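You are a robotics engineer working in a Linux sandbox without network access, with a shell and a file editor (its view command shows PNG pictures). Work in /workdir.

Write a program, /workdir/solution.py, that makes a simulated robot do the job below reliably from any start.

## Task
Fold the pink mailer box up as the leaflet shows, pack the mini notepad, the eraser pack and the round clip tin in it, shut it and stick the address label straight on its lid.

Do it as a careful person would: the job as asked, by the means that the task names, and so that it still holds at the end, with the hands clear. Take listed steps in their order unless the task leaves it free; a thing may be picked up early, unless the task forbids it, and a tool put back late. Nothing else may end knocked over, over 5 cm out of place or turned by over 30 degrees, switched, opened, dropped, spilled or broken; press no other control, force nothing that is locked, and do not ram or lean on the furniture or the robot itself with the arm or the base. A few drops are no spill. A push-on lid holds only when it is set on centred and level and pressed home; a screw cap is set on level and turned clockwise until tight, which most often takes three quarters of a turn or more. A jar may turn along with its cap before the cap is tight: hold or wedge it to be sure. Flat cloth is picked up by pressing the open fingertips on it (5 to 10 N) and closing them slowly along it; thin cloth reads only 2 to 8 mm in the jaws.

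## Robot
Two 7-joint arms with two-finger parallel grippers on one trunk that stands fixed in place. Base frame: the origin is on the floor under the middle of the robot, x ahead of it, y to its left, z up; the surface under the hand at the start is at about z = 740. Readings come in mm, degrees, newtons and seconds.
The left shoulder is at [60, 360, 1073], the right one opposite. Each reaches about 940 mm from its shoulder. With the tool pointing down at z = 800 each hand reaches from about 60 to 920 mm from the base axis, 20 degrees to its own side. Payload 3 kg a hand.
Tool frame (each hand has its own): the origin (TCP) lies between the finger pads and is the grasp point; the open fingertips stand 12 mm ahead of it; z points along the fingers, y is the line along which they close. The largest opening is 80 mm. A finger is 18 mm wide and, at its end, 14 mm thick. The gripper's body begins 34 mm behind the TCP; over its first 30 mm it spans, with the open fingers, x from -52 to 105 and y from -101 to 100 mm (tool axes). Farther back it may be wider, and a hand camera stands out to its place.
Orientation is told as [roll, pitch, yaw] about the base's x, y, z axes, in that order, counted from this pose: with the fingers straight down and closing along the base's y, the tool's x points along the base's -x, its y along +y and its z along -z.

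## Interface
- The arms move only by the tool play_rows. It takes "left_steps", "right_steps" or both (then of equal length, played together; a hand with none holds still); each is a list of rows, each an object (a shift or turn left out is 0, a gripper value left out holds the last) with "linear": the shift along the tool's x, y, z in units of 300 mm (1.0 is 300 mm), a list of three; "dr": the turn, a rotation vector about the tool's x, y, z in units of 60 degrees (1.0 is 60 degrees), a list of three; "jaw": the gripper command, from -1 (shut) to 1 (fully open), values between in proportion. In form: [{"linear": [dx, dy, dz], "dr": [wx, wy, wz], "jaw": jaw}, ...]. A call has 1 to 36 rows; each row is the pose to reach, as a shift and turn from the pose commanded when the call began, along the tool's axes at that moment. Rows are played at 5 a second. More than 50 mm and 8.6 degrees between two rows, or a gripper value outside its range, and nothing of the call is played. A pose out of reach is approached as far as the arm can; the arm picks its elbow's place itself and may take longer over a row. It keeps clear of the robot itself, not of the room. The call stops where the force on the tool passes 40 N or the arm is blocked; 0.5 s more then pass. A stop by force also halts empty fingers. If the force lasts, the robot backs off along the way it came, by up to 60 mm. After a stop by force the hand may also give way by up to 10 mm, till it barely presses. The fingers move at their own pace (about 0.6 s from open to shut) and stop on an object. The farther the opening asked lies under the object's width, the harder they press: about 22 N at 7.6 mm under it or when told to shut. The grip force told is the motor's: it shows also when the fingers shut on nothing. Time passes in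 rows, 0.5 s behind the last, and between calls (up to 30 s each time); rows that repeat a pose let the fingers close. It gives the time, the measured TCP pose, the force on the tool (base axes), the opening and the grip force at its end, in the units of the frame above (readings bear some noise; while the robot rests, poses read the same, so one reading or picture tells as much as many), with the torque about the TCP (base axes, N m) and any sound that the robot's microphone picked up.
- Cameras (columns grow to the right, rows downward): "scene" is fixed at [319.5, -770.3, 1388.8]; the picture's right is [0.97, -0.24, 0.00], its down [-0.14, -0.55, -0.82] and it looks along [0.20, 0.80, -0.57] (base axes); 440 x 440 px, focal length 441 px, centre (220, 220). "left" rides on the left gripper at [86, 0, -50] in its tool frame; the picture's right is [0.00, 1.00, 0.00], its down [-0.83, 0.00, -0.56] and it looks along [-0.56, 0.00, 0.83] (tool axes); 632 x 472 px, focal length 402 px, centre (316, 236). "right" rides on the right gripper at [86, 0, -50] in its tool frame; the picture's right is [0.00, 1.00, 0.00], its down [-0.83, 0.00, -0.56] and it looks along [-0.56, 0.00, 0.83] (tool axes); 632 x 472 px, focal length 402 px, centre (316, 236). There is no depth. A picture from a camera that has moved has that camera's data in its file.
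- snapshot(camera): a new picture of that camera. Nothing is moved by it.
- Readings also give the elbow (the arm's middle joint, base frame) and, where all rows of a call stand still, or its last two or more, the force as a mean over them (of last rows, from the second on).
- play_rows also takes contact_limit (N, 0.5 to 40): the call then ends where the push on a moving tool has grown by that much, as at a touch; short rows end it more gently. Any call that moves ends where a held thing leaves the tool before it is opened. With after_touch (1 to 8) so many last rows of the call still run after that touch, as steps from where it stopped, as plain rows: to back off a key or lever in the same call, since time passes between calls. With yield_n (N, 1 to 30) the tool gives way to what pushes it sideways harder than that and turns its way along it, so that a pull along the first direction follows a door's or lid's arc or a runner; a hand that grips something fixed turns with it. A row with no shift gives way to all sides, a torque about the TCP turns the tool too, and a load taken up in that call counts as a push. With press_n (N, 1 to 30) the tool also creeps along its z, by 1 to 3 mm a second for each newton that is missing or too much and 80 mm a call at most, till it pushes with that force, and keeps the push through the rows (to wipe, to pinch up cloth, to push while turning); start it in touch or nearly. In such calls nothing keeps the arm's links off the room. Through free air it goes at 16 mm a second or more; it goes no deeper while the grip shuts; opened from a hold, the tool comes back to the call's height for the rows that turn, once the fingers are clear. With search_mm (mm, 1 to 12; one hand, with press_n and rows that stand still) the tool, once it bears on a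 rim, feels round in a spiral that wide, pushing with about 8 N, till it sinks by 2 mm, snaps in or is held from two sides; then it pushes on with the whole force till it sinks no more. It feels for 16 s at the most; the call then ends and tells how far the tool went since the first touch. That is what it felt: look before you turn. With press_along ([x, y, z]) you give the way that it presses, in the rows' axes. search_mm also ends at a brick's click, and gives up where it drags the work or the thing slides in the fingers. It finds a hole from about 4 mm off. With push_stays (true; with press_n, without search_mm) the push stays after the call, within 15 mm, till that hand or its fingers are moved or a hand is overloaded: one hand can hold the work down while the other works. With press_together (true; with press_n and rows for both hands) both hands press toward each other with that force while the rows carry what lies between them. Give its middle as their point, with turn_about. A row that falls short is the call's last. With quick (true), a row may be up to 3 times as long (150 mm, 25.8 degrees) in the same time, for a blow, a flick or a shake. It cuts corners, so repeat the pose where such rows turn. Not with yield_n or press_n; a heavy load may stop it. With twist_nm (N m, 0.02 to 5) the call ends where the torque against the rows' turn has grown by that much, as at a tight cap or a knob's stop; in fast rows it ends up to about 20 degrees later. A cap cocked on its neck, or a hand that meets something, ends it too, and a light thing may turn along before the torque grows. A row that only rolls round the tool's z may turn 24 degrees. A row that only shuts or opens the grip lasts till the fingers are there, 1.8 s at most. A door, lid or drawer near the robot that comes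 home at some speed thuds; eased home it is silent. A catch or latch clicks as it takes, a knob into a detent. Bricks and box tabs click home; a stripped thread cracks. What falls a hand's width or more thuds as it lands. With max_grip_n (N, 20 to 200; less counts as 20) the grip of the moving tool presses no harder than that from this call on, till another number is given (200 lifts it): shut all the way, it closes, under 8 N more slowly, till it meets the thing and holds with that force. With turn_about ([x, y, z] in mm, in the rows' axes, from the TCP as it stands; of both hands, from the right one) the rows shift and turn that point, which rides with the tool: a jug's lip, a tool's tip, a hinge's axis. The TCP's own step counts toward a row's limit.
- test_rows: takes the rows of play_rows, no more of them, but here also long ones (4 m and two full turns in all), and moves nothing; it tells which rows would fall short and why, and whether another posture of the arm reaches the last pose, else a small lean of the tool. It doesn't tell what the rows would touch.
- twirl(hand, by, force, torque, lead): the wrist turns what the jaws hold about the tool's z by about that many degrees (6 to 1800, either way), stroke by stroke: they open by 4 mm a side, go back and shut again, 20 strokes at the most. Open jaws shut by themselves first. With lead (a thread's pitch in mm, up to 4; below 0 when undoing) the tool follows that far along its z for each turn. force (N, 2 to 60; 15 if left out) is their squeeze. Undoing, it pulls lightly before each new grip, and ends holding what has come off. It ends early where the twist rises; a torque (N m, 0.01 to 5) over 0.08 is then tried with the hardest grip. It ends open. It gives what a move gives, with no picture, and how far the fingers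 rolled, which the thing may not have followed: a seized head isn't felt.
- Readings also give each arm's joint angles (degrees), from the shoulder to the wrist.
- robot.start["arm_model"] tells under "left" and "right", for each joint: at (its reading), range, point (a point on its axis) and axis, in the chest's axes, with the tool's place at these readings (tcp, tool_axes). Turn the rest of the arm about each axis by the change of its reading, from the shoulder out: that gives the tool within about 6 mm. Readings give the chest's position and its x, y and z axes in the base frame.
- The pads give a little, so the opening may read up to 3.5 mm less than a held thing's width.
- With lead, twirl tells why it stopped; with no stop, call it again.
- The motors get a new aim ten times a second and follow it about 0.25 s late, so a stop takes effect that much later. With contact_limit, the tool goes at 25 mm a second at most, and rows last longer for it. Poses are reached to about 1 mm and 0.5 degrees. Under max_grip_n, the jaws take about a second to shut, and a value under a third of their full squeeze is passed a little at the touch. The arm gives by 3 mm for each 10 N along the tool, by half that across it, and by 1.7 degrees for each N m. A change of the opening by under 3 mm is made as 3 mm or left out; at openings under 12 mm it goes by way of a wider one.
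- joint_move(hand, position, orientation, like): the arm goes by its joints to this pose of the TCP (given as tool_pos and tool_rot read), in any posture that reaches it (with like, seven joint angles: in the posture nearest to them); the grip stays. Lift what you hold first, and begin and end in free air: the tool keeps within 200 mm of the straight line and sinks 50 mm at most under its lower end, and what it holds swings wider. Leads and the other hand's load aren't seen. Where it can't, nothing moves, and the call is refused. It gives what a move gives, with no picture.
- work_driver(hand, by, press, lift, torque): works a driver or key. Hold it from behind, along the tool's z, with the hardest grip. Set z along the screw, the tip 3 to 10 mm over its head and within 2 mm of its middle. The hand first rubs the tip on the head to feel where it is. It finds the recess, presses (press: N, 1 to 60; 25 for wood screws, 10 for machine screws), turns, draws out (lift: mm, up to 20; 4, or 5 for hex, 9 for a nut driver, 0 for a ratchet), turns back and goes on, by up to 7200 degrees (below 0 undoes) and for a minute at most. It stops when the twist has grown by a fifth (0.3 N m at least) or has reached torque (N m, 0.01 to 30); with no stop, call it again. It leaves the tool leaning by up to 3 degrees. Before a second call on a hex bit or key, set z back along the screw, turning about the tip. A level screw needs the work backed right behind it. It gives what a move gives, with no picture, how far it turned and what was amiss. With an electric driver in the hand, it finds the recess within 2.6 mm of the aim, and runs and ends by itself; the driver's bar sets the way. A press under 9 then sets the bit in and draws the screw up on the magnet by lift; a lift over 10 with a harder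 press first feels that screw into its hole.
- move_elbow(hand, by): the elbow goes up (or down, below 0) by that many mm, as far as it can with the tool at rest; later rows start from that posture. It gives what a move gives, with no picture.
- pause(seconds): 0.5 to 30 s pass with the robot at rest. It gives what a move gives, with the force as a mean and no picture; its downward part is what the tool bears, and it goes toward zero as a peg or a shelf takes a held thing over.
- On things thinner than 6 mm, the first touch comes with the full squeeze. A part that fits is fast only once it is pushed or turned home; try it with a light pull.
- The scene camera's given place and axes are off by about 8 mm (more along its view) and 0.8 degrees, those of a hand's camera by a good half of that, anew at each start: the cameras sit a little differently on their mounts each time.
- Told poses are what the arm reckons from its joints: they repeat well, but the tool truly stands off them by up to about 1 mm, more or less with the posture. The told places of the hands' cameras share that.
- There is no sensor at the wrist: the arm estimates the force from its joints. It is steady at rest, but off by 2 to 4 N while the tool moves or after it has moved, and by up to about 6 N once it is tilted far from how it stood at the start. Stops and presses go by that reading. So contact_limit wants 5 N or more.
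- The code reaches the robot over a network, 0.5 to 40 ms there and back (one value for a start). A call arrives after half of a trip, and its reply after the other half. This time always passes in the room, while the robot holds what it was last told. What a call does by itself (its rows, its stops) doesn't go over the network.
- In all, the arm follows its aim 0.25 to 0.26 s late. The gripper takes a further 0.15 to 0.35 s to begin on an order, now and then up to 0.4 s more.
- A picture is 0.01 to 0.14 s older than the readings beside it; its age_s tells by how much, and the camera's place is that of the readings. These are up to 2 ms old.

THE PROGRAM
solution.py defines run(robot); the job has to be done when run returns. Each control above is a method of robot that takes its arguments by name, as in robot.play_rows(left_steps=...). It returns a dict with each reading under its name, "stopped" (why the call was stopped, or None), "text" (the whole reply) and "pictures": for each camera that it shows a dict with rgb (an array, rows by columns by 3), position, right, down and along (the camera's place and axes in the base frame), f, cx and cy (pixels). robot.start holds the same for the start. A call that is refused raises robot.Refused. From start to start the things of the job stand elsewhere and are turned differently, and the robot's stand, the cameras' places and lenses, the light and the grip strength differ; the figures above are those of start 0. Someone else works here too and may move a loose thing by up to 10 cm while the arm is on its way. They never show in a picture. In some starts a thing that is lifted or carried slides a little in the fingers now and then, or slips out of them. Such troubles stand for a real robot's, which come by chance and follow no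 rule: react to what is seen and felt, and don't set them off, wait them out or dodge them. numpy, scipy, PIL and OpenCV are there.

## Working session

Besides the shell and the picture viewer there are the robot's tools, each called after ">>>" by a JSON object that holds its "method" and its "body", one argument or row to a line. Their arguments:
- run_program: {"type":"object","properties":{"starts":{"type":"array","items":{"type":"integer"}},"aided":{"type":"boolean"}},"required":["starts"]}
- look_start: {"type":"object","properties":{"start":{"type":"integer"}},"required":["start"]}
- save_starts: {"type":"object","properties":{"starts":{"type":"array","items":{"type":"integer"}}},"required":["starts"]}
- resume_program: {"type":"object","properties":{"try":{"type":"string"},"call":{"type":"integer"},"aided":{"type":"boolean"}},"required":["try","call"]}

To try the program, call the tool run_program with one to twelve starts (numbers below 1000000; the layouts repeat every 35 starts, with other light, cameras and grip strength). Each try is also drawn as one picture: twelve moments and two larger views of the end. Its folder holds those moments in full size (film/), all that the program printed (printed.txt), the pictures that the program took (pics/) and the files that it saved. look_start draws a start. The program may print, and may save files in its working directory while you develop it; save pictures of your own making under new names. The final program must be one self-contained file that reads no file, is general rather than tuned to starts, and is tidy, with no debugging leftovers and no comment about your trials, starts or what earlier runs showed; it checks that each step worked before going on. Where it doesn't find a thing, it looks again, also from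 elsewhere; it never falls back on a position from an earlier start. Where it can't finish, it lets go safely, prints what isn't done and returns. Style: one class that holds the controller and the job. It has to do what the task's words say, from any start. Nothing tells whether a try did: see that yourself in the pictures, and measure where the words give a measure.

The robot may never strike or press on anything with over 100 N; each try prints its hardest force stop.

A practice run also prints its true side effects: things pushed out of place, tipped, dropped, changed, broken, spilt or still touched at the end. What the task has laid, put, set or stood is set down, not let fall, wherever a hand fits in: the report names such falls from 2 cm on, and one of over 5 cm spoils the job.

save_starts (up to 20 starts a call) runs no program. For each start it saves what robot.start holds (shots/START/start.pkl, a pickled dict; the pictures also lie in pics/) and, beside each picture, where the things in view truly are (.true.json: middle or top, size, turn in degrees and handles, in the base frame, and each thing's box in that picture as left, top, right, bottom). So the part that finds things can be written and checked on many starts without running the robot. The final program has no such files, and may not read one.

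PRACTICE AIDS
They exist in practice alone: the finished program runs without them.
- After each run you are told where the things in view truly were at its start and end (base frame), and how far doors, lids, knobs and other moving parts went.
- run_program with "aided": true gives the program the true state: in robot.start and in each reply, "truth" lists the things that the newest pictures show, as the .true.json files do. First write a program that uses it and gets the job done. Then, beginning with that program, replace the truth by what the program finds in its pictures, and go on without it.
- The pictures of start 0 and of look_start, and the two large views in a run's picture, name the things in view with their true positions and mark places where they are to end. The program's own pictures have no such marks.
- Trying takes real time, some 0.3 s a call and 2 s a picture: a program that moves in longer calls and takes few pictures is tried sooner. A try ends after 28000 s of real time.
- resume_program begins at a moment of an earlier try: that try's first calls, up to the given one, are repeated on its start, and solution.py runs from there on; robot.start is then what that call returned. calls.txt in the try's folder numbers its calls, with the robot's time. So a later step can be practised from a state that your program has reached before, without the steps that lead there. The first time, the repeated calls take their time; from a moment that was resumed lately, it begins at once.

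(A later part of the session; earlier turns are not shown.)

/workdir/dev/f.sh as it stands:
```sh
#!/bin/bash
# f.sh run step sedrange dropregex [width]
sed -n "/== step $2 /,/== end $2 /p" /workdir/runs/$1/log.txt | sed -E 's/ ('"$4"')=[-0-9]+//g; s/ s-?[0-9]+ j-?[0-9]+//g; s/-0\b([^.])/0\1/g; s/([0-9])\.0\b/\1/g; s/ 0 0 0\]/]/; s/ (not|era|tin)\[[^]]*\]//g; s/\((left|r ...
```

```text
truly, parts that move: pink mailer box right outer wall turns from 90 (shut) to 0 (open) degrees: -0 at the start, -0 to 0.3 on the way, 0 at the end; pink mailer box right back ear turns from 90 (shut) to 0 (open) degrees: 0 at the start, -44.5 to 152.9 on the way, 87.5 at the end; pink mailer box right wall top turns from 90 (shut) to 0 (open) degrees: 0 at the start, -0.1 to 0.1 on the way, 0 at the end; pink mailer box right inner wall turns from 90 (shut) to 0 (open) degrees: 0 at the start, -0.1 to 0 on the way, 0 at the end; pink mailer box right front ear turns from 90 (shut) to 0 (open) degrees: -0 at the start, -42.5 to 161.5 on the way, 92 at the end; pink mailer box left inner wall turns from 90 (shut) to 0 (open) degrees: 0 at the start, -0.3 to 0.7 on the way, 0.4 at the end; pink mailer box back wall turns from 90 (shut) to 0 (open) degrees: -0 at the start, -0 to 153.2 on the way, 70.4 at the end; pink mailer box right lid wing turns from 90 (shut) to 0 (open) degrees: 0 at the start, -74 to 0.2 on the way, -35.9 at the end
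18 survey [524 -3.3 -2.9] [0 392 -90 -403] [670 -230 -29]
  ! straighten_walls 1232 right hand out of reach, approached as far as the arm can: row 14 (row 14: the arm is stretched; short by 33.0 mm and 2.0 degrees)
fold the right wall: a pose is out of reach
  ! straighten_walls 1232 right hand out of reach, approached as far as the arm can: row 15 (row 15: the arm is stretched; short by 35.0 mm and 2.0 degrees)
fold the right wall: a pose is out of reach
  ! straighten_walls 1232 right hand out of reach, approached as far as the arm can: row 14 (row 14: the arm is stretched; short by 19.0 mm and 1.0 degrees)
fold the right wall: a pose is out of reach
  ! straighten_walls 1232 right hand out of reach, approached as far as the arm can: row 15 (row 15: the arm is stretched; short by 29.0 mm and 2.0 degrees)
fold the right wall: a pose is out of reach
  ! straighten_walls 1232 right hand out of reach, approached as far as the arm can: row 14 (row 14: the arm is stretched; short by 3.0 mm and 0.0 degrees)
  ! straighten_walls 1232 right hand out of reach, approached as far as the arm can: row 1 (row 1: the arm is stretched; short by 38.0 mm and 2.0 degrees)
fold the right wall: a pose is out of reach
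  step 8 fold the right wall tries 5
Not done: fold the right wall
end t=838 step 8

start 43: the program ran to its end; ended at 1069 s after 511 calls; force stops 1, the hardest at 40 N; side effects: none; picture: runs/096_start43/film.png
truly, at the start (base frame, mm): pink mailer box middle [549.0, 32.0, 741.0], turned -95.0 degrees; mini notepad middle [450.0, 258.0, 748.0], turned 84.0 degrees; pink mailer box inside top [552.0, 32.0, 743.0], turned -95.0 degrees; eraser pack middle [564.0, 338.0, 748.0], turned 161.0 degrees; round clip tin middle [657.0, 287.0, 748.0], turned -43.0 degrees; address label middle [492.0, -337.0, 815.0], turned -88.0 degrees; pink mailer box right inner wall middle [530.0, -170.0, 741.0], turned to 0.0 degrees (shut 90.0, open 0.0); pink mailer box right wall top middle [533.0, -133.0, 741.0], turned to 0.0 degrees (shut 90.0, open 0.0); pink mailer box right back ear middle [627.0, -91.0, 741.0], turned to 0.0 degrees (shut 90.0, open 0.0); pink mailer box right outer wall middle [537.0, -95.0, 741.0], turned to -0.0 degrees (shut 90.0, open 0.0); label feeder middle [535.0, -335.0, 777.0], turned -88.0 degrees; pink mailer box left inner wall middle [567.0, 234.0, 741.0], turned to 0.0 degrees (shut 90.0, open 0.0); pink mailer box right lid wing middle [718.0, -92.0, 741.0], turned to 0.0 degrees (shut 90.0, open 0.0); pink mailer box left wall top middle [564.0, 197.0, 741.0], turned to 0.0 degrees (shut 90.0, open 0.0); pink mailer box right front ear middle [449.0, -74.0, 741.0], turned to -0.0 degrees (shut 90.0, open 0.0); pink mailer box left outer wall middle [560.0, 160.0, 741.0], turned to -0.0 degrees (shut 90.0, open 0.0)
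truly, at the end (base frame, mm): pink mailer box middle [521.0, -16.0, 741.0], turned -96.0 degrees; pink mailer box inside top [525.0, -16.0, 743.0], turned -96.0 degrees; eraser pack middle [550.0, 196.0, 751.0], turned -160.0 degrees; address label middle [492.0, -337.0, 815.0], turned -88.0 degrees; label feeder middle [535.0, -335.0, 777.0], turned -88.0 degrees; pink mailer box right lid wing middle [564.0, -128.0, 865.0], turned to 0.1 degrees (shut 90.0, open 0.0); pink mailer box left lid wing middle [586.0, 86.0, 865.0], turned to -1.1 degrees (shut 90.0, open 0.0); pink mailer box right wall top middle [512.0, -106.0, 811.0], turned to 88.5 degrees (shut 90.0, open 0.0); purple drawer frame middle [495.0, -490.0, 763.0], turned -90.0 degrees; yellow drawer frame middle [620.0, -490.0, 763.0], turned -90.0 degrees; pink mailer box tuck flap middle [571.0, -21.0, 951.0], turned to 0.8 degrees (shut 90.0, open 0.0); pink mailer box left inner wall middle [542.0, 186.0, 741.0], turned to 0.0 degrees (shut 90.0, open 0.0); pink mailer box right back ear middle [543.0, -109.0, 774.0], turned to 89.5 degrees (shut 90.0, open 0.0); pink mailer box right outer wall middle [512.0, -109.0, 776.0], turned to 89.6 degrees (shut 90.0, open 0.0); pink mailer box left wall top middle [538.0, 149.0, 742.0], turned to -0.0 degrees (shut 90.0, open 0.0); pink mailer box right inner wall middle [513.0, -102.0, 777.0], turned to 90.9 degrees (shut 90.0, open 0.0)
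truly, parts that move: pink mailer box right inner wall turns from 90 (shut) to 0 (open) degrees: 0 at the start, 0 to 139.7 on the way, 90.9 at the end; pink mailer box right wall top turns from 90 (shut) to 0 (open) degrees: 0 at the start, -0.1 to 89.4 on the way, 88.5 at the end; pink mailer box right back ear turns from 90 (shut) to 0 (open) degrees: 0 at the start, -44.3 to 154.8 on the way, 89.5 at the end; pink mailer box right outer wall turns from 90 (shut) to 0 (open) degrees: -0 at the start, -0.1 to 90.4 on the way, 89.6 at the end; pink mailer box left inner wall turns from 90 (shut) to 0 (open) degrees: 0 at the start, -0.2 to 0.6 on the way, 0 at the end; pink mailer box right lid wing turns from 90 (shut) to 0 (open) degrees: 0 at the start, 0 to 0.1 on the way, 0.1 at the end; pink mailer box left wall top turns from 90 (shut) to 0 (open) degrees: 0 at the start, -0.6 to 0.6 on the way, -0 at the end; pink mailer box right front ear turns from 90 (shut) to 0 (open) degrees: -0 at the start, -42.8 to 164.1 on the way, 89.8 at the end
18 survey [549 33 -5.3] [0 392 -90 -448] [492 -336 1.9]
  ! touch_table 1089 row 4 (left hand): the force on the tool passed its limit at 40 N (the readings are from after the stop)
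fold the left wall: stopped in row 4 (left hand): the force on the tool passed its limit at 40 N (the readings are from after the stop); the commanded pose is now the measured one
  step 11 fold the left wall tries 5
Not done: fold the left wall
end t=1069 step 11

start 45: the program ran to its end; ended at 1138 s after 547 calls; force stops 1, the hardest at 40 N; side effects: none; picture: runs/096_start45/film.png
truly, at the start (base frame, mm): pink mailer box middle [529.0, -13.0, 741.0], turned -56.0 degrees; mini notepad middle [557.0, 238.0, 748.0], turned 174.0 degrees; pink mailer box inside top [532.0, -10.0, 743.0], turned -56.0 degrees; eraser pack middle [742.0, 262.0, 748.0], turned 109.0 degrees; round clip tin middle [639.0, 258.0, 748.0], turned -6.0 degrees; address label middle [621.0, -371.0, 815.0], turned -71.0 degrees; pink mailer box right wall top middle [621.0, -151.0, 741.0], turned to 0.0 degrees (shut 90.0, open 0.0); pink mailer box right outer wall middle [600.0, -119.0, 741.0], turned to -0.0 degrees (shut 90.0, open 0.0); pink mailer box right inner wall middle [642.0, -181.0, 741.0], turned to 0.0 degrees (shut 90.0, open 0.0); pink mailer box right front ear middle [518.0, -158.0, 741.0], turned to -0.0 degrees (shut 90.0, open 0.0); label feeder middle [662.0, -357.0, 777.0], turned -71.0 degrees; pink mailer box right back ear middle [667.0, -58.0, 741.0], turned to 0.0 degrees (shut 90.0, open 0.0); pink mailer box left lid wing middle [619.0, 177.0, 741.0], turned to 0.0 degrees (shut 90.0, open 0.0); pink mailer box front wall middle [453.0, -63.0, 741.0], turned to 0.0 degrees (shut 90.0, open 0.0); pink mailer box back wall middle [604.0, 38.0, 741.0], turned to -0.0 degrees (shut 90.0, open 0.0); pink mailer box left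 back ear middle [539.0, 133.0, 741.0], turned to 0.0 degrees (shut 90.0, open 0.0)
truly, at the end (base frame, mm): address label middle [533.0, -7.0, 810.0], turned -89.0 degrees; pink mailer box left wall top middle [525.0, 104.0, 811.0], turned to 85.6 degrees (shut 90.0, open 0.0); pink mailer box right wall top middle [529.0, -76.0, 810.0], turned to 92.2 degrees (shut 90.0, open 0.0); pink mailer box left lid wing middle [527.0, 93.0, 783.0], turned to 97.0 degrees (shut 90.0, open 0.0); pink mailer box left outer wall middle [525.0, 108.0, 776.0], turned to 89.6 degrees (shut 90.0, open 0.0); pink mailer box right outer wall middle [529.0, -80.0, 776.0], turned to 89.6 degrees (shut 90.0, open 0.0); pink mailer box right lid wing middle [530.0, -62.0, 783.0], turned to 103.0 degrees (shut 90.0, open 0.0); pink mailer box left inner wall middle [525.0, 100.0, 777.0], turned to 93.8 degrees (shut 90.0, open 0.0); pink mailer box right inner wall middle [528.0, -72.0, 776.0], turned to 87.2 degrees (shut 90.0, open 0.0); pink mailer box lid middle [527.0, 14.0, 808.0], turned to 91.5 degrees (shut 90.0, open 0.0); pink mailer box front wall middle [470.0, 13.0, 776.0], turned to 89.4 degrees (shut 90.0, open 0.0); pink mailer box tuck flap middle [473.0, 13.0, 775.0], turned to 88.1 degrees (shut 90.0, open 0.0); pink mailer box back wall middle [583.0, 15.0, 776.0], turned to 90.9 degrees (shut 90.0, open 0.0); label feeder middle [662.0, -357.0, 777.0], turned -71.0 degrees
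truly, parts that move: pink mailer box right wall top turns from 90 (shut) to 0 (open) degrees: 0 at the start, 0 to 93.5 on the way, 92.2 at the end; pink mailer box right outer wall turns from 90 (shut) to 0 (open) degrees: -0 at the start, -0 to 90.4 on the way, 89.6 at the end; pink mailer box right inner wall turns from 90 (shut) to 0 (open) degrees: 0 at the start, 0 to 140.9 on the way, 87.2 at the end; pink mailer box right front ear turns from 90 (shut) to 0 (open) degrees: -0 at the start, -40.8 to 162.5 on the way, 89.5 at the end; pink mailer box right back ear turns from 90 (shut) to 0 (open) degrees: 0 at the start, -43.6 to 153.5 on the way, 89.5 at the end; pink mailer box left lid wing turns from 90 (shut) to 0 (open) degrees: 0 at the start, 0 to 172 on the way, 97 at the end; pink mailer box front wall turns from 90 (shut) to 0 (open) degrees: 0 at the start, 0 to 152.5 on the way, 89.4 at the end; pink mailer box back wall turns from 90 (shut) to 0 (open) degrees: -0 at the start, -0 to 153.4 on the way, 90.9 at the end
18 survey [529 -12.6 34] [0 392 -90 -352] [621 -371 19.0]
  ! touch_table 1091 row 4 (right hand): the force on the tool passed its limit at 40 N (the readings are from after the stop)
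  ! fold_lid_flaps 1376 row 3 (right hand): the held thing left the tool
end t=1137 step 18

start 46: the program ran to its end; ended at 1082 s after 507 calls; force stops 0; side effects: none; picture: runs/096_start46/film.png
truly, at the start (base frame, mm): pink mailer box middle [472.0, -76.0, 741.0], turned -113.0 degrees; mini notepad middle [436.0, 157.0, 748.0], turned 2.0 degrees; pink mailer box inside top [476.0, -77.0, 743.0], turned -113.0 degrees; eraser pack middle [727.0, 188.0, 748.0], turned -33.0 degrees; round clip tin middle [527.0, 208.0, 748.0], turned 122.0 degrees; address label middle [592.0, -417.0, 815.0], turned -71.0 degrees; pink mailer box left inner wall middle [551.0, 111.0, 741.0], turned to 0.0 degrees (shut 90.0, open 0.0); pink mailer box right lid wing middle [596.0, -245.0, 741.0], turned to 0.0 degrees (shut 90.0, open 0.0); pink mailer box left wall top middle [537.0, 77.0, 741.0], turned to 0.0 degrees (shut 90.0, open 0.0); label feeder middle [632.0, -403.0, 777.0], turned -71.0 degrees; pink mailer box lid middle [638.0, -146.0, 741.0], turned to -0.0 degrees (shut 90.0, open 0.0); pink mailer box right back ear middle [510.0, -217.0, 741.0], turned to 0.0 degrees (shut 90.0, open 0.0); pink mailer box tuck flap middle [717.0, -180.0, 741.0], turned to -0.0 degrees (shut 90.0, open 0.0); pink mailer box back wall middle [556.0, -111.0, 741.0], turned to -0.0 degrees (shut 90.0, open 0.0); pink mailer box left outer wall middle [522.0, 42.0, 741.0], turned to -0.0 degrees (shut 90.0, open 0.0); pink mailer box left front ear middle [434.0, 65.0, 741.0], turned to -0.0 degrees (shut 90.0, open 0.0)
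truly, at the end (base frame, mm): address label middle [488.0, -22.0, 810.0], turned -90.0 degrees; pink mailer box left wall top middle [488.0, 90.0, 811.0], turned to 89.9 degrees (shut 90.0, open 0.0); pink mailer box right wall top middle [483.0, -90.0, 811.0], turned to 87.8 degrees (shut 90.0, open 0.0); pink mailer box left lid wing middle [489.0, 78.0, 783.0], turned to 98.5 degrees (shut 90.0, open 0.0); pink mailer box left outer wall middle [488.0, 93.0, 776.0], turned to 89.6 degrees (shut 90.0, open 0.0); pink mailer box right outer wall middle [483.0, -94.0, 776.0], turned to 89.6 degrees (shut 90.0, open 0.0); pink mailer box right lid wing middle [485.0, -76.0, 783.0], turned to 103.0 degrees (shut 90.0, open 0.0); pink mailer box left inner wall middle [488.0, 86.0, 777.0], turned to 89.5 degrees (shut 90.0, open 0.0); pink mailer box right inner wall middle [483.0, -86.0, 777.0], turned to 91.6 degrees (shut 90.0, open 0.0); pink mailer box lid middle [486.0, 0.0, 808.0], turned to 91.5 degrees (shut 90.0, open 0.0); pink mailer box front wall middle [428.0, 1.0, 776.0], turned to 89.4 degrees (shut 90.0, open 0.0); pink mailer box tuck flap middle [431.0, 1.0, 775.0], turned to 88.1 degrees (shut 90.0, open 0.0); pink mailer box back wall middle [541.0, -2.0, 776.0], turned to 90.9 degrees (shut 90.0, open 0.0); label feeder middle [632.0, -403.0, 777.0], turned -71.0 degrees
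truly, parts that move: pink mailer box left inner wall turns from 90 (shut) to 0 (open) degrees: 0 at the start, -0.2 to 140.7 on the way, 89.5 at the end; pink mailer box right lid wing turns from 90 (shut) to 0 (open) degrees: 0 at the start, 0 to 172 on the way, 103 at the end; pink mailer box left wall top turns from 90 (shut) to 0 (open) degrees: 0 at the start, -0.6 to 92.4 on the way, 89.9 at the end; pink mailer box lid turns from 90 (shut) to 0 (open) degrees: -0 at the start, -2.9 to 91.5 on the way, 91.5 at the end; pink mailer box right back ear turns from 90 (shut) to 0 (open) degrees: 0 at the start, -43.9 to 154.9 on the way, 89.5 at the end; pink mailer box tuck flap turns from 90 (shut) to 0 (open) degrees: -0 at the start, -0 to 114.7 on the way, 88.1 at the end; pink mailer box back wall turns from 90 (shut) to 0 (open) degrees: -0 at the start, -0 to 153.1 on the way, 90.9 at the end; pink mailer box left outer wall turns from 90 (shut) to 0 (open) degrees: -0 at the start, -0.6 to 90.4 on the way, 89.6 at the end
18 survey [473 -76 -23] [0 347 -90 -301] [594 -416 19.0]
  ! latch 1312 row 7 (left hand): the held thing left the tool
  ! fold_lid_flaps 1376 row 3 (right hand): the held thing left the tool
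end t=1082 step 18

start 50: the program ran to its end; ended at 1104 s after 537 calls; force stops 0; side effects: none; picture: runs/096_start50/film.png
truly, at the start (base frame, mm): pink mailer box middle [444.0, -76.0, 741.0], turned -79.0 degrees; mini notepad middle [409.0, 284.0, 748.0], turned -18.0 degrees; pink mailer box inside top [448.0, -75.0, 743.0], turned -79.0 degrees; eraser pack middle [524.0, 238.0, 748.0], turned 10.0 degrees; round clip tin middle [600.0, 214.0, 748.0], turned -18.0 degrees; address label middle [593.0, -345.0, 815.0], turned -61.0 degrees; pink mailer box right back ear middle [553.0, -172.0, 741.0], turned to 0.0 degrees (shut 90.0, open 0.0); label feeder middle [630.0, -324.0, 777.0], turned -61.0 degrees; pink mailer box right lid wing middle [641.0, -148.0, 741.0], turned to 0.0 degrees (shut 90.0, open 0.0); pink mailer box right outer wall middle [467.0, -202.0, 741.0], turned to -0.0 degrees (shut 90.0, open 0.0); pink mailer box right wall top middle [474.0, -239.0, 741.0], turned to 0.0 degrees (shut 90.0, open 0.0); pink mailer box right inner wall middle [481.0, -275.0, 741.0], turned to 0.0 degrees (shut 90.0, open 0.0); pink mailer box back wall middle [533.0, -59.0, 741.0], turned to -0.0 degrees (shut 90.0, open 0.0); pink mailer box left lid wing middle [601.0, 63.0, 741.0], turned to 0.0 degrees (shut 90.0, open 0.0); pink mailer box left back ear middle [511.0, 54.0, 741.0], turned to 0.0 degrees (shut 90.0, open 0.0); pink mailer box left inner wall middle [406.0, 124.0, 741.0], turned to 0.0 degrees (shut 90.0, open 0.0)
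truly, at the end (base frame, mm): address label middle [512.0, 6.0, 810.0], turned -101.0 degrees; pink mailer box right wall top middle [499.0, -64.0, 811.0], turned to 87.7 degrees (shut 90.0, open 0.0); pink mailer box left wall top middle [535.0, 113.0, 811.0], turned to 88.5 degrees (shut 90.0, open 0.0); pink mailer box left lid wing middle [534.0, 101.0, 783.0], turned to 98.3 degrees (shut 90.0, open 0.0); pink mailer box right outer wall middle [499.0, -67.0, 776.0], turned to 89.6 degrees (shut 90.0, open 0.0); pink mailer box left outer wall middle [535.0, 117.0, 776.0], turned to 89.6 degrees (shut 90.0, open 0.0); pink mailer box right lid wing middle [504.0, -50.0, 783.0], turned to 103.1 degrees (shut 90.0, open 0.0); pink mailer box right inner wall middle [500.0, -60.0, 777.0], turned to 91.7 degrees (shut 90.0, open 0.0); pink mailer box left inner wall middle [534.0, 110.0, 777.0], turned to 90.9 degrees (shut 90.0, open 0.0); pink mailer box lid middle [518.0, 25.0, 808.0], turned to 91.5 degrees (shut 90.0, open 0.0); pink mailer box front wall middle [461.0, 36.0, 776.0], turned to 89.4 degrees (shut 90.0, open 0.0); pink mailer box tuck flap middle [464.0, 35.0, 775.0], turned to 88.1 degrees (shut 90.0, open 0.0); pink mailer box back wall middle [572.0, 14.0, 776.0], turned to 90.9 degrees (shut 90.0, open 0.0); label feeder middle [630.0, -324.0, 777.0], turned -61.0 degrees
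truly, parts that move: pink mailer box right back ear turns from 90 (shut) to 0 (open) degrees: 0 at the start, -44.2 to 151.5 on the way, 89.5 at the end; pink mailer box right lid wing turns from 90 (shut) to 0 (open) degrees: 0 at the start, 0 to 172 on the way, 103.1 at the end; pink mailer box right outer wall turns from 90 (shut) to 0 (open) degrees: -0 at the start, -0 to 90.5 on the way, 89.6 at the end; pink mailer box right wall top turns from 90 (shut) to 0 (open) degrees: 0 at the start, 0 to 89.2 on the way, 87.7 at the end; pink mailer box right inner wall turns from 90 (shut) to 0 (open) degrees: 0 at the start, -0.1 to 139.8 on the way, 91.7 at the end; pink mailer box back wall turns from 90 (shut) to 0 (open) degrees: -0 at the start, -0 to 153.3 on the way, 90.9 at the end; pink mailer box left lid wing turns from 90 (shut) to 0 (open) degrees: 0 at the start, -2.4 to 172 on the way, 98.3 at the end; pink mailer box left back ear turns from 90 (shut) to 0 (open) degrees: 0 at the start, -47 to 153 on the way, 89.5 at the end
18 survey [443 -75 10.4] [0 293 -90 -352] [593 -345 29]
  ! fold_side_wall 1292 row 4 (right hand): the held thing left the tool
  ! fold_lid_flaps 1375 row 5 (right hand): the held thing left the tool
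end t=1103 step 18

start 51: the program ran to its end; ended at 1111 s after 533 calls; force stops 1, the hardest at 40 N; side effects: none; picture: runs/096_start51/film.png
truly, at the start (base frame, mm): pink mailer box middle [574.0, -11.0, 741.0], turned -97.0 degrees; mini notepad middle [478.0, 208.0, 748.0], turned -14.0 degrees; pink mailer box inside top [578.0, -12.0, 743.0], turned -97.0 degrees; eraser pack middle [725.0, 197.0, 748.0], turned 153.0 degrees; round clip tin middle [582.0, 271.0, 748.0], turned 87.0 degrees; address label middle [490.0, -463.0, 815.0], turned -122.0 degrees; pink mailer box right wall top middle [555.0, -176.0, 741.0], turned to 0.0 degrees (shut 90.0, open 0.0); pink mailer box right outer wall middle [559.0, -139.0, 741.0], turned to -0.0 degrees (shut 90.0, open 0.0); pink mailer box right inner wall middle [550.0, -213.0, 741.0], turned to 0.0 degrees (shut 90.0, open 0.0); pink mailer box right back ear middle [650.0, -136.0, 741.0], turned to 0.0 degrees (shut 90.0, open 0.0); pink mailer box right front ear middle [471.0, -115.0, 741.0], turned to -0.0 degrees (shut 90.0, open 0.0); pink mailer box left inner wall middle [597.0, 190.0, 741.0], turned to 0.0 degrees (shut 90.0, open 0.0); pink mailer box left wall top middle [593.0, 153.0, 741.0], turned to 0.0 degrees (shut 90.0, open 0.0); pink mailer box right lid wing middle [740.0, -139.0, 741.0], turned to 0.0 degrees (shut 90.0, open 0.0); pink mailer box back wall middle [664.0, -22.0, 741.0], turned to -0.0 degrees (shut 90.0, open 0.0); pink mailer box left outer wall middle [589.0, 116.0, 741.0], turned to -0.0 degrees (shut 90.0, open 0.0)
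truly, at the end (base frame, mm): address label middle [589.0, -39.0, 810.0], turned -86.0 degrees; pink mailer box left wall top middle [580.0, 69.0, 811.0], turned to 86.3 degrees (shut 90.0, open 0.0); pink mailer box right wall top middle [591.0, -111.0, 811.0], turned to 88.9 degrees (shut 90.0, open 0.0); pink mailer box left lid wing middle [582.0, 57.0, 783.0], turned to 98.3 degrees (shut 90.0, open 0.0); pink mailer box left outer wall middle [580.0, 72.0, 776.0], turned to 89.6 degrees (shut 90.0, open 0.0); pink mailer box right outer wall middle [591.0, -115.0, 776.0], turned to 89.6 degrees (shut 90.0, open 0.0); pink mailer box right lid wing middle [592.0, -97.0, 783.0], turned to 103.0 degrees (shut 90.0, open 0.0); pink mailer box left inner wall middle [580.0, 65.0, 777.0], turned to 93.1 degrees (shut 90.0, open 0.0); pink mailer box right inner wall middle [591.0, -108.0, 777.0], turned to 90.5 degrees (shut 90.0, open 0.0); pink mailer box lid middle [586.0, -21.0, 808.0], turned to 91.5 degrees (shut 90.0, open 0.0); pink mailer box front wall middle [529.0, -25.0, 776.0], turned to 89.4 degrees (shut 90.0, open 0.0); pink mailer box tuck flap middle [532.0, -25.0, 775.0], turned to 88.1 degrees (shut 90.0, open 0.0); pink mailer box back wall middle [641.0, -18.0, 776.0], turned to 90.9 degrees (shut 90.0, open 0.0); label feeder middle [526.0, -486.0, 777.0], turned -122.0 degrees
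truly, parts that move: pink mailer box right wall top turns from 90 (shut) to 0 (open) degrees: 0 at the start, 0 to 90.5 on the way, 88.9 at the end; pink mailer box right outer wall turns from 90 (shut) to 0 (open) degrees: -0 at the start, -0 to 90.4 on the way, 89.6 at the end; pink mailer box right inner wall turns from 90 (shut) to 0 (open) degrees: 0 at the start, 0 to 140 on the way, 90.5 at the end; pink mailer box right back ear turns from 90 (shut) to 0 (open) degrees: 0 at the start, -43 to 151.7 on the way, 89.5 at the end; pink mailer box right front ear turns from 90 (shut) to 0 (open) degrees: -0 at the start, -42.8 to 162.9 on the way, 89.6 at the end; pink mailer box left inner wall turns from 90 (shut) to 0 (open) degrees: 0 at the start, -0.2 to 140.3 on the way, 93.1 at the end; pink mailer box left wall top turns from 90 (shut) to 0 (open) degrees: 0 at the start, -0.6 to 89 on the way, 86.3 at the end; pink mailer box right lid wing turns from 90 (shut) to 0 (open) degrees: 0 at the start, 0 to 172 on the way, 103 at the end
19 survey [574 -11.8 -6.9] [0 392 -90 -298] [488 -465 -33]
  ! raise_lid 1117 row 4 (left hand): the force on the tool passed its limit at 40 N (the readings are from after the stop)
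  ! fold_lid_flaps 1375 row 4 (right hand): the held thing left the tool
end t=1111 step 18
```

```bash
cd /workdir && grep -E "route|== step|==  end" runs/096_start42/log.txt | cut -c1-200; dev/f.sh 096_start42 8 '1,14p' 'x' 200; sed -n '/def straighten_walls/,/def on_flap/p;/def hold_for/,/def ear_pose/p' src/4job.py
```

```text
18 == step 1 raise the front wall
18 route f[474 33 -12.9]6 b[474 33 -12.9]1 f[494 21 -2.9]3 r[534 141 2.1]11 l[554 8.7 7.1]12 c[524 57 12.1]5
76 == step 2 fold the front wall
104 == step 3 raise the lid
104 route b[452 6.8 -2.1]4 f[492 6.8 -2.1]5 r[542 151 -2.1]13 l[542 6.8 2.9]14 c[512 55 7.9]5
168 == step 4 fold the back wall
215 == step 5 crease the front wall
215 route f[494 7.2 2.3]5 r[534 151 2.3]13 l[554 7.2 7.3]13 c[524 55 12.3]5
270 == step 6 fold the right front ear
270 route r[536 137 -2.3]12 l[536 137 -2.3]1 c[536 137 -2.3]1
320 route r[545 161 -2.2]3 l[535 89 -2.2]7 c[535 89 -2.2]1
426 == step 7 fold the right back ear
456 == step 8 fold the right wall
480 route r[569 151 -11.2]3 l[549 79 -1.2]7 c[549 79 -1.2]1
564 route r[529 139 3.9]5 l[539 91 -1.1]5 c[539 91 -1.1]1
646 route r[580 175 -16.1]6 l[550 79 -1.1]9 c[550 79 -1.1]1
737 route r[561 188 -11.3]3 l[551 80 -1.3]10 c[551 80 -1.3]1
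step 8 fold the right wall
set_swivel:380 r[121 563 229 -1.3 0.5 0] F[2 0 1] w79.8 g0 f=74 b=69 l=-21 lbe=-14 lfe=-19 rbe=88 rfe=92 box[549 162 -1]
set_swivel:403 r[-24 290 275 -60 -5.3 8.9] F[2 -1 2] w79.8 g0 f=74 b=69 l=-21 lbe=-14 lfe=-19 rbe=88 rfe=92 box[549 162 -1]
straighten_walls:1232 r[198 109 262 0 6.5 15.2] F[2 1 2] w0 g28 f=74 b=69 l=-21 lbe=-14 lfe=-19 rwg=-36 box[549 162 -1] right hand out of reach, approached as far as the arm can: row 14 (row 14: the a
back_off:1554 l[-12.1 96 3.2 -1.5 -0.3 0] F[-1 2 26] w79.8 g0 f=74 b=69 l=-21 lbe=-14 lfe=-19 rwg=-36 box[549 162 -1]
back_off:1555 l[-12.6 96 265 -1.5 0 0.3] F[0 -1 0] w80 g0 f=74 b=69 l=-21 lbe=-14 lfe=-19 rbe=88 rwg=-36 box[548 162 -1]
park:338 l[5 291 276 -44 0 0] F[-2 0 -1] w80 g0 b=69 l=-21 lbe=-14 lfe=-19 rbe=88 rwg=-36 box[548 162 -1]
back_off:1555 r[147 138 275 0 6.4 15.4] F[3 2 2] w0 g28 b=69 l=-21 lbe=-14 rbe=88 rfe=92 rwg=-36 box[548 162 -1]
park:338 r[20 494 277 -46 0 0] F[4 0 1] w0 g28 b=69 l=-21 lbe=-14 lfe=-19 box[548 162 -1]
measure:1516 l[-24 81 275 -60 -5.2 9] F[-2 2 0] w80 g0 r[-23 289 275 -60 -5.2 8.8] F[2 0 1] w79.8 g0 f=74 b=69 l=-21 lbe=-14 lfe=-19 rfe=92 box[548 162 -1]
0.87 [549 163 -1.2] rw=-1 rr=5 riw=-4 | true f=74 b=69 l=-21 lbe=-14 lfe=-19 rfe=92 box[548 162 -1] | err [1.3 0.5 0]
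r[569 151 -11.2]3 l[549 79 -1.2]7 c[549 79 -1.2]1
set_swivel:380 r[124 560 229 -1.4 0 0.4] F[3 2 0] w79.8 g0 f=74 b=69 l=-21 lbe=-14 lfe=-19 box[548 162 -1]
set_swivel:403 r[-24 287 274 -60 -5.2 8.8] F[2 0 2] w79.8 g0 f=74 b=69 l=-21 lbe=-14 lfe=-19 rfe=92 box[548 162 -1]
    def hold_for(self, side):
        """Sets the elbows for work on one side of the box, while the other hand holds it down."""
        if not self.holder:
            self.set_swivel(-side, ELBOW_OUT)
        self.set_swivel(side, ELBOW_IN)
        if self.holder:
            return
        if self.folds[HAND[-side] + " wall"] < 45:
            self.go(-side, (-10, 200, 150, 0, 0, 0, 76), (-12, 100, 130))
            self.hold_down(-side, (-12, 100, 4))
        else:
            self.hold_ridge(-side)

    def hold_ridge(self, side):
        self.go(side, (-20, 200, 150, 0, 0, 0, 80), (-12, 118, 130))
        self.hold_down(side, (-12, 118, 27))

    @staticmethod
    def ear_pose(end, angle, sag):
    def straighten_walls(self, side):
        """Nudges back and front wall upright again, which folding the ears has pulled outward."""
        x = max(90 + 69 * cos(self.folds["back"]) + 173 * cos(self.folds["back"] + self.folds["lid"]), 130)
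        self.go(side, (140, 200, 275, 0, 0, 15), (x, 50, 255, 0, 10, 15), (x - 5, 50, 215, 0, 10, 15), jaw=0)
        self.go(side, (47, 50, 215, 0, 10, 15), step=12, hold=2)
        self.go(side, (90, 50, 220, 0, 10, 15), (90, 50, 270, 0, 10, 15), (-100, 100, 270, 0, 0, 15),
                (-100, 70, 50, 0, 0, 15))
        self.go(side, (-65.5, 70, 50, 0, 0, 15), step=4, hold=2)
        self.go(side, (-90, 70, 60, 0, 0, 15), (-80, 200, 120, 0, 0, 15))

    @staticmethod
    def on_flap(wall, bend, length, roll=0, shift=(0, 0)):
```

```bash
cd /workdir && cat src/3plan.py
```

```text
    # ------------------------------------------------------------------ finding room on the table

    def crowding(self, poses, areas, gap):
        """By how much the tall things on the table come nearer than gap to areas of the box frame."""
        corners = np.array([rectangle(*area) for area in areas])
        points = np.concatenate([*corners, corners.mean(1), *(along_outline(area, 40.0)[0] for area in corners)])
        return lack(self.room(swept(poses, points)).min(-1), gap)

    @staticmethod
    def reach(side, points):
        return np.linalg.norm(points - SHOULDER * (1, side), axis=-1)

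    @staticmethod
    def arm_gap(left, right):
        """How far, seen from above, the nearer of two hands at these points is from the other arm."""
        gaps = []
        for side, own, other in ((LEFT, left, right), (RIGHT, right, left)):
            arm, offset = own - SHOULDER * (1, side), other - SHOULDER * (1, side)
            across = arm[..., 1] * offset[..., 0] - arm[..., 0] * offset[..., 1]
            gaps.append(side * across / np.linalg.norm(arm, axis=-1))
        return np.maximum(*gaps)

    def in_the_way(self, poses, areas):
        return sum(distance_to(areas, within(poses, thing[:2])) < 50 for thing in self.things.values())

    def stage_cost(self, stage, poses):
        """How badly each of these poses of the box suits a stage of the work."""
        needs = STAGES[stage]
        x, y, heading = poses[..., 0], poses[..., 1], wrap(poses[..., 2])

        def reach(side, *point):
            return self.reach(side, swept(poses, [point]))[..., 0]

        cost = 0.15 * np.hypot(x - 500, y) + abs(heading)
        cost += 30 * self.crowding(poses, needs["card"] + needs["hands"], 12)
        cost += 10 * lack(self.inland(swept(poses, needs["rests"])).min(-1), 15)
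        cost += 60 * self.in_the_way(poses, needs["card"] + needs["fingers"])
        for pose in self.awkward.get(stage, []):
            cost += 20 * lack(np.linalg.norm(wrap(poses - pose) * (2, 1, 3), axis=-1), 35)
        if stage == "front wall":
            overhang = -self.inland(swept(poses, [(-125.7, -30), (-125.7, 30)]))
            cost += (2 * abs(overhang - 38) + 20 * lack(12, abs(overhang - 38))).max(-1)
            cost += 20 * lack(15, abs(wrap(heading - self.edges[0][0]))) + 30 * lack(x, 390) + 3 * lack(580, x)
            return cost + 5 * (lack(abs(y - 4.5 * heading) + 0.45 * (x - 400), 45) + lack(120, abs(y - 3.5 * heading)))
        if stage == "back wall":
            cost += 10 * lack(795, reach(RIGHT, 324, -10))
            cost += 10 * lack(self.arm_gap(*np.moveaxis(swept(poses, [(-15, 30), (315, -10)]), -2, 0)), 145)
        if stage == "front crease":
            cost += 5 * lack(x, 490)
        if stage == "closing":
            cost += 10 * lack(distance_to(needs["card"], within(poses, place(self.label, (-125, 0)))), 130)
            cost += 10 * lack(595, x)
        for side, name in HAND.items():
            cost += 3 * lack(reach(side, -100, 130 * side), 345 if stage == "back wall" else 385)
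            if stage == name + " side":
                cost += 5 * lack(x - 2.7 * side * heading, 535)
                cost += 20 * (lack(810, reach(side, 175, 50 * side)) + lack(772, reach(side, 215, 195 * side)))
        return cost + 10 * lack(15, abs(heading))

    def corner_cost(self, poses, corner):
        """How awkward it is to have the left hand in this corner of the blank and the right one opposite."""
        left, right = np.moveaxis(swept(poses, [corner, np.negative(corner)]), -2, 0)
        cost = 1.5 * lack(self.arm_gap(left, right), 205)
        for side, point in ((LEFT, left), (RIGHT, right)):
            reach = self.reach(side, point)
            cost += 0.2 * lack(780, reach) + 2 * lack(812, reach) + lack(reach, 322) + lack(self.room(point), 85)
        return cost

    def travel_cost(self, stage, poses):
        """What a millimetre of the way to a stage costs at each of these poses."""
        card = STAGES[stage]["card"]
        cost = self.crowding(poses, card, 15) + 2 * self.in_the_way(poses, card)
        cost += lack(self.inland(swept(poses, [(40, 0)]))[..., 0], 50)
        if stage == "front wall":
            cost += np.min([self.corner_cost(poses, (x, y)) for x in (-70, 70) for y in (-155, 155)], 0)
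        return 0.15 * (1 + cost)

    def plan_route(self, stages):
        """For each of these stages the poses along which the box is slid to its place for that stage."""
        axes = [value + step * np.arange(min((low - value) // step, 0), max((high - value) // step, 0) + 1)
                for value, low, high, step in ((self.box[0], 370, 720, 10), (self.box[1], -220, 200, 12))]
        axes.append(self.box[2] + (np.arange(0, 360, 5) if abs(self.box[2]) > 50 else np.arange(-50, 51, 5)))
        poses = np.stack(np.meshgrid(*axes, indexing="ij"), -1)
        numbers = np.arange(poses[..., 0].size).reshape(poses.shape[:3])
        poses = poses.reshape(-1, 3)
        starts = np.tile(numbers.ravel(), 13)
        ends = np.concatenate([np.roll(numbers, np.subtract(shift, 1), (0, 1, 2)).ravel()
                               for shift in list(np.ndindex(3, 3, 3))[:13]])
        gaps = poses[ends] - poses[starts]
        lengths = np.linalg.norm(np.c_[gaps[:, :2], 3 * wrap(gaps[:, 2])], axis=1)
        starts, ends, lengths = starts[lengths < 25], ends[lengths < 25], lengths[lengths < 25]

        source = len(poses)
        total = np.where(np.linalg.norm(poses - self.box, axis=1) < 1e-6, 1.0, 1e9)
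        trace = []
        for stage in stages:
            travel = self.travel_cost(stage, poses)
            graph = sparse.csr_matrix((np.r_[lengths * (travel[starts] + travel[ends]) / 2, total],
                                       (np.r_[starts, np.full(source, source)], np.r_[ends, np.arange(source)])),
                                      shape=(source + 1, source + 1))
            moved, before = dijkstra(graph, directed=False, indices=source, return_predecessors=True)
            trace.append((before, moved[:-1] + 70 < total))
            total = np.minimum(total, moved[:-1] + 70) + self.stage_cost(stage, poses)
        route, way = {}, [total.argmin()]
        for stage, (before, moves) in zip(stages[::-1], trace[::-1]):
            way = way[:1]
            while moves[way[-1]] and before[way[0]] != source:
                way.insert(0, before[way[0]])
            route[stage] = poses[way]
            route[stage][:, 2] = np.unwrap(wrap(poses[way, 2]), period=360)
        return route

    def blocks(self, route, points):
        """Whether things at these points would be in the way on a route."""
        return np.any([(distance_to(STAGES[stage]["card"], within(way, points[..., None, :])).min(-1) < 50)
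                       | (distance_to(STAGES[stage]["fingers"] or FLAT, within(way[-1], points)) < 50)
                       for stage, way in route.items()], 0)

    def free_spot(self, name, route):
        """A place near a thing where it is out of the way and can be picked up again."""
        spots = np.mgrid[300:860:10, -100:500:10].reshape(2, -1).T.astype(float)
        cost = 0.1 * np.linalg.norm(spots - self.things[name][:2], axis=1) + lack(spots[:, 1], 200)
        inland, room, reach = self.inland(spots), self.room(spots), self.reach(LEFT, spots)
        cost += 5 * (lack(inland, 50) + lack(room, 120) + lack(750, reach))
        cost += 300 * (lack(inland, 38) + lack(room, 100) + lack(775, reach) + lack(reach, 335))
        for other, thing in self.things.items():
            gap = np.linalg.norm(spots - thing[:2], axis=1)
            cost += (5 * lack(gap, 110) + 300 * lack(gap, 85)) * (other != name)
        for shift in rectangle(-12, 12, -12, 12):
            for later, (stage, way) in enumerate(reversed(route.items())):
                cost += (100.0 if later else 1000.0) * self.blocks({stage: way}, spots + shift)
        return spots[cost.argmin()]

    def go_to_stage(self, stage):
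        """Sets aside what is in the way and slides the box to where this stage can be done."""
        for _ in range(12):
            self.track_things()
            route = self.plan_route(list(STAGES)[list(STAGES).index(stage):])
            way = route[stage]
            for name in [name for name, thing in self.things.items() if self.blocks({stage: way}, thing[:2])]:
                self.set_aside(name, self.free_spot(name, route))
            if len(way) == 1:
                return
            self.let_go()
            self.elbows_up()
            if self.folds["front"] < 45:
                self.slide_blank(way)
            else:
                self.slide_box(way)
            self.measure()
            if np.linalg.norm(wrap(self.box - way[-1]) * (1, 0.5, 1.5)) < 7:
                return
        raise Stuck("the box does not come to its place")

    def slide(self, holds, way):
        """Moves the hands, which keep their poses in the box frame, so that the box follows a way."""
        way = np.linspace(way[:-1], way[1:], 2, endpoint=False, axis=1).reshape(-1, 3).tolist() + [way[-1]]
        way = ndimage.uniform_filter1d(np.pad(way, ((2, 2), (0, 0)), "edge"), 5, axis=0)
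        self.follow({side: [self.in_base(side, pose, frame) for frame in way] for side, pose in holds.items()}, hold=1)
        self.box = way[-1]

    def plan_cage(self, way):
        """The corner of the blank for the left hand, each hand's attitude, and how much of the way that allows."""
        def merit(cost):
            count = np.argmax(np.r_[cost, np.inf] > max(10, cost[:2].max() + 3))
            return cost[:count].max() + 10 * lack(10, cost[:count].max()) - 3 * count, count

        choices = []
        for x, y in rectangle(-1, 1, -1, 1):
            cost, yaws = self.corner_cost(way, (70 * x, 155 * y)) + 5 * (x * y * (way[-1, 2] - way[0, 2]) < -10), {}
            for side in HAND:
                options = []
                for yaw in range(-360, 361, 45):
                    hands = np.c_[swept(way, [(72 * x * side, 160 * y * side)])[:, 0], way[:, 2] + side * yaw]
                    own = side * hands[:, 2]
                    extra = self.crowding(hands, [(-31, 31, -102, 102), (-110, 54, -25, 25)], 20) \
                        + lack(own, -160) + lack(80, own) + 0.01 * abs(own + 30) \
                        + 20 * self.failed_cages.count((x, y, side, yaw))
                    options.append((merit(extra)[0] + yaw % 90 / 2, yaw, extra))
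                _, yaws[side], extra = min(options, key=lambda option: option[0])
                cost = cost + extra
            choices.append((merit(cost), x, y, yaws))
        (_, count), x, y, yaws = min(choices, key=lambda choice: choice[0])
        hands = {}
        for side in HAND:
            arms = within(way[:count], SHOULDER * (1, side)) * (1, side) - (72 * x * side, 160 * y)
            arm = max(arms, key=np.linalg.norm)
            hands[side] = yaws[side], *(arm * lack(775 / np.linalg.norm(arm), 1) / 4)
        return x, y, hands, count

    def slide_blank(self, way):
        """Cages the flat blank with the fingers in two opposite corners, and slides it as far as they can."""
        x, y, hands, count = self.plan_cage(way)

        def corners(gap, heights):
            poses = {}
            for (side, hand), height in zip(hands.items(), np.broadcast_to(heights, 2)):
                size = abs(rz(hand[0])[:2, :2]) @ (9, 16) + gap
                poses[side] = np.array((x * side * (58 + size[0]), y * (143.2 + size[1]), height, *hand))
            return poses

        def visit(gap, heights, **options):
            self.move({side: [pose] for side, pose in corners(gap, heights).items()}, jaw=4, **options)

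        def skimming(side, pose):
            over_table = self.inland(self.in_base(side, pose, self.box)[:2]) > 25
            return self.touch_table(side, pose) + 1.0 if over_table else 1.6

        self.box = way[0]
        self.failed_cages += [(x, y, side, hand[0]) for side, hand in hands.items()]
        visit(5, 140, hold=1)
        self.fit([self.snap(side) for side in HAND])
        if np.linalg.norm((self.box - way[0]) * (1, 1, 3)) < 12:
            visit(5, 12, step=30)
            for leg in np.array_split(way[1:count], (count + 4) // 6):
                heights = [skimming(side, pose) for side, pose in corners(4, 0).items()]
                visit(4, heights)
                visit(0.5, heights, step=2)
                self.slide(corners(0.5, heights), np.r_[[self.box], leg])
                visit(4, heights, step=2)
            visit(4, 12, step=6)
            visit(4, 140)
        self.failed_cages.clear()
        self.box[2] = wrap(self.box[2])

    def slide_box(self, way):
        """Takes the box by its upright front wall and slides it."""
        side = LEFT if way[:, 1].mean() < 0 else RIGHT
        angle = self.folds["front"] + 2

        def wall(height, opening):
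            x, z = (-56.5, 1.5) + height * unit(180 - angle)
            return x, 35, z, -90, angle - 90, 0, opening

        self.park(-side)
        self.go(side, (-110, 130, 190, -90, angle - 90, 0, 44), wall(110, 44))
        self.go(side, wall(46, 44), step=20)
        self.go(side, wall(46, 0), hold=5)
        if self.sense(side, "width") > 0.8:
            self.slide({side: wall(46, 0)}, way)
        self.go(side, wall(46, 44), hold=4)
        self.go(side, wall(110, 44), (-110, 130, 190, -90, angle - 90, 0, 44))
```

```bash
cd /workdir && for d in runs/096_start*; do echo -n "$d: "; grep -E "== end (5|7|10) " $d/log.txt | grep -oE " (f|b|l)=[-0-9]+" | tr -d '\n'; echo; done; dev/f.sh 096_start42 6 '1,60p' 'lbe|lfe|rwg' 130 | grep -vE "set_swivel|park|measure|touch_table"
```

```text
runs/096_start36:  l=6 f=72 b=74 l=6 f=90 b=89 l=5
runs/096_start41:  l=2 f=73 b=74 l=2 f=90 b=89 l=2
runs/096_start42:  l=3 f=74 b=69 l=-21
runs/096_start43:  f=74 b=74 f=90 b=89
runs/096_start45:  f=73 b=74 f=91 b=89
runs/096_start46:  f=73 b=73 f=89 b=89
runs/096_start49:  l=3 f=74 b=74 l=3 f=90 b=89 l=3
runs/096_start50:  l=4 f=74 b=74 l=4 f=90 b=89 l=3
runs/096_start51:  l=2 f=74 b=74 l=2 f=89 b=89 l=2
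runs/096_start59:  l=2 f=74 b=74 l=2 f=90 b=89 l=2
step 6 fold the right front ear
r[536 137 -2.3]12 l[536 137 -2.3]1 c[536 137 -2.3]1
set_aside:1023 l[100 297 140 -2.6 0 0] F[-3 2 -1] w80 g0 l=3 rfe=-18 box[496 6 3]
locate:956 l[101 296 139 -2.6 0 0] F[-4 2 -2] w80 g0 l=3 rfe=-18 box[496 6 3]
pick_up:986 l[100 296 50 -32 0 0] F[-2 -1 1] w80 g0 l=3 rfe=-18 box[496 6 3]
pick_up:991 l[99 295 10 -32 0 0] F[-2 0 0] w80 g0 l=3 rfe=-18 box[496 6 3]
pick_up:992 l[99 295 9.8 -32 0 0] F[-2 0 0] w49 g36 l=3 rfe=-18 box[496 6 3]
pick_up:993 l[99 295 46 -32 0 0] F[-3 1 -2] w49 g36 l=3 rfe=-18 box[496 6 3]
set_aside:1026 l[279 333 46 -32 0 0] F[-3 0 -1] w49 g36 l=3 rbe=-18 rfe=-18 box[496 6 3]
set_aside:1027 l[279 332 10.1 -32 0 0] F[-1 0 -1] w49 g36 l=3 rbe=-18 rfe=-18 box[496 6 3]
set_aside:1028 l[279 332 10.1 -32 0 0] F[-1 0 -1] w65 g0 l=3 rbe=-18 rfe=-18 box[496 6 3]
set_aside:1029 l[279 332 140 -32 0 0] F[-2 0 -1] w65 g0 f=88 l=3 rbe=-18 rfe=-18 box[496 6 3]
set_aside:1030 l[-19.9 301 141 -2.7 0 0] F[-1 2 -1] w65 g0 l=3 rfe=-18 box[496 6 3]
0.85 [497 6.2 2.7] | true l=3 rbe=-18 rfe=-18 box[496 6 3] | err [0.6 0 -0.3]
slide_box:936 r[-57 34 112 -90 -0.4 0] F[2 -2 1] w43.5 g0 f=88 b=83 l=3 rbe=-18 rfe=-18 box[496 6 3]
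slide_box:937 r[-56 35 48 -90 -0.5 0] F[3 0 2] w43.5 g0 f=88 b=83 l=3 rbe=-18 rfe=-18 box[496 6 3]
slide_box:938 r[-56 35 48 -90 -0.5 0] F[3 0 2] w2.5 g36 f=90 b=82 l=3 rbe=-18 rfe=-18 box[498 6 3]
slide:859 r[-13.3 -100 48 -86 -0.5 0] F[1 0 0] w2.5 g36 f=90 b=78 l=3 rbe=-18 rfe=-18 box[537 138 -2]
slide_box:941 r[-56 35 48 -90 -0.5 0] F[1 0 0] w44 g0 f=88 b=78 l=3 rbe=-18 rfe=-18 box[554 137 -2]
slide_box:942 r[-110 130 190 -90 -0.6 0] F[2 0 1] w44 g0 f=88 l=3 rbe=-18 rfe=-18 box[554 137 -2]
0.96 [555 137 -2.2] | true f=88 b=78 l=3 box[554 137 -2] | err [0.5 0 0]
r[545 161 -2.2]3 l[535 89 -2.2]7 c[535 89 -2.2]1
set_aside:1023 l[120 139 139 2.4 0 0] F[-2 0 1] w80 g0 b=78 l=3 box[554 137 -2]
locate:956 l[120 139 139 2.3 0 0] F[-3 0 1] w80 g0 b=78 l=3 box[554 137 -2]
locate:956 l[119 139 276 2.3 0 0] F[-2 1 -1] w80 g0 b=78 l=3 rfe=-18 box[554 137 -2]
pick_up:986 l[122 140 51 5.6 0 0] F[-1 0 5] w80 g0 f=88 b=74 l=3 box[554 137 -2]
pick_up:991 l[120 140 8.2 5.7 0 0] F[0 0 0] w80 g0 b=74 l=-20 lwg=-5 box[476 148 -7]t16
pick_up:992 l[120 140 8.5 5.7 0 0] F[0 0 0] w41.2 g34 b=73 l=-20 lwg=-5 box[476 148 -7]t15
pick_up:993 l[118 139 45 5.7 0 0] F[-2 0 -1] w41.2 g34 b=72 l=-19 lwg=-2 box[476 149 -8]
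set_aside:1026 l[195 21 44 5.8 0 0] F[-1 0 -1] w41.2 g34 b=70 l=-19 lwg=-2 box[521 139 -30]t6
set_aside:1027 l[195 20 10.4 5.8 0.4 0] F[-1 0 3] w41.2 g35 b=69 l=-11 box[516 135 -29]t22
set_aside:1028 l[194 20 10.1 5.9 0.5 0] F[-1 0 3] w57.2 g0 b=69 l=-11 box[516 135 -29]t22
set_aside:1029 l[194 20 140 5.8 0 0] F[-1 1 0] w57.2 g0 b=69 l=-15 box[512 138 -29]
set_aside:1030 l[-24 184 275 2.5 0 0] F[-2 0 0] w57.2 g0 l=-15 rbe=-14 box[512 138 -29]
0.26 [519 128 -26] | true f=88 l=-15 rbe=-14 box[512 138 -29] | err [7.4 -9.5 3.1]
0.66 [513 139 -30] | true f=88 l=-15 rbe=-14 box[512 138 -29] | err [0.9 0.7 -0.6]
slide_box:936 r[-56 35 112 -90 -1.1 0.3] F[2 -1 -1] w44 g0 f=88 b=69 l=-15 rbe=-14 rfe=-18 box[512 138 -29]
slide_box:937 r[-57 35 47 -90 -1.1 -0.3] F[3 0 2] w44 g0 f=88 b=69 l=-15 rbe=-14 rfe=-18 box[512 138 -29]
slide_box:938 r[-59 35 47 -90 -1.2 0] F[3 0 3] w2.8 g36 f=89 b=69 l=-15 rbe=-14 rfe=-18 box[512 138 -30]
slide:859 r[-19.4 22 47 -117 -1 0] F[3 0 2] w2.8 g36 f=89 b=70 l=-16 rbe=-14 rfe=-18 box[544 160 -2]
slide_box:941 r[-58 35 47 -90 -1 -0.3] F[3 1 0] w43.8 g0 f=88 b=70 l=-16 rbe=-14 rfe=-18 box[544 160 -2]
slide_box:942 r[-110 129 189 -90 -1.1 0] F[3 1 0] w43.8 g0 f=88 b=70 l=-16 rbe=-14 rfe=-18 box[544 160 -2]
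0.79 [545 162 -2.6] | true f=88 b=70 l=-16 box[544 160 -2] | err [0.9 1.8 -0.6]
hold_for:1189 l[-12.6 99 130] F[-2 1 -2] w76 g0 f=88 b=70 l=-16 box[544 160 -2]
hold_for:1190 l[-12.5 100 13.5] F[-2 0 0] w76 g0 f=88 b=70 l=-16 rfe=-18 box[544 160 -2]
```

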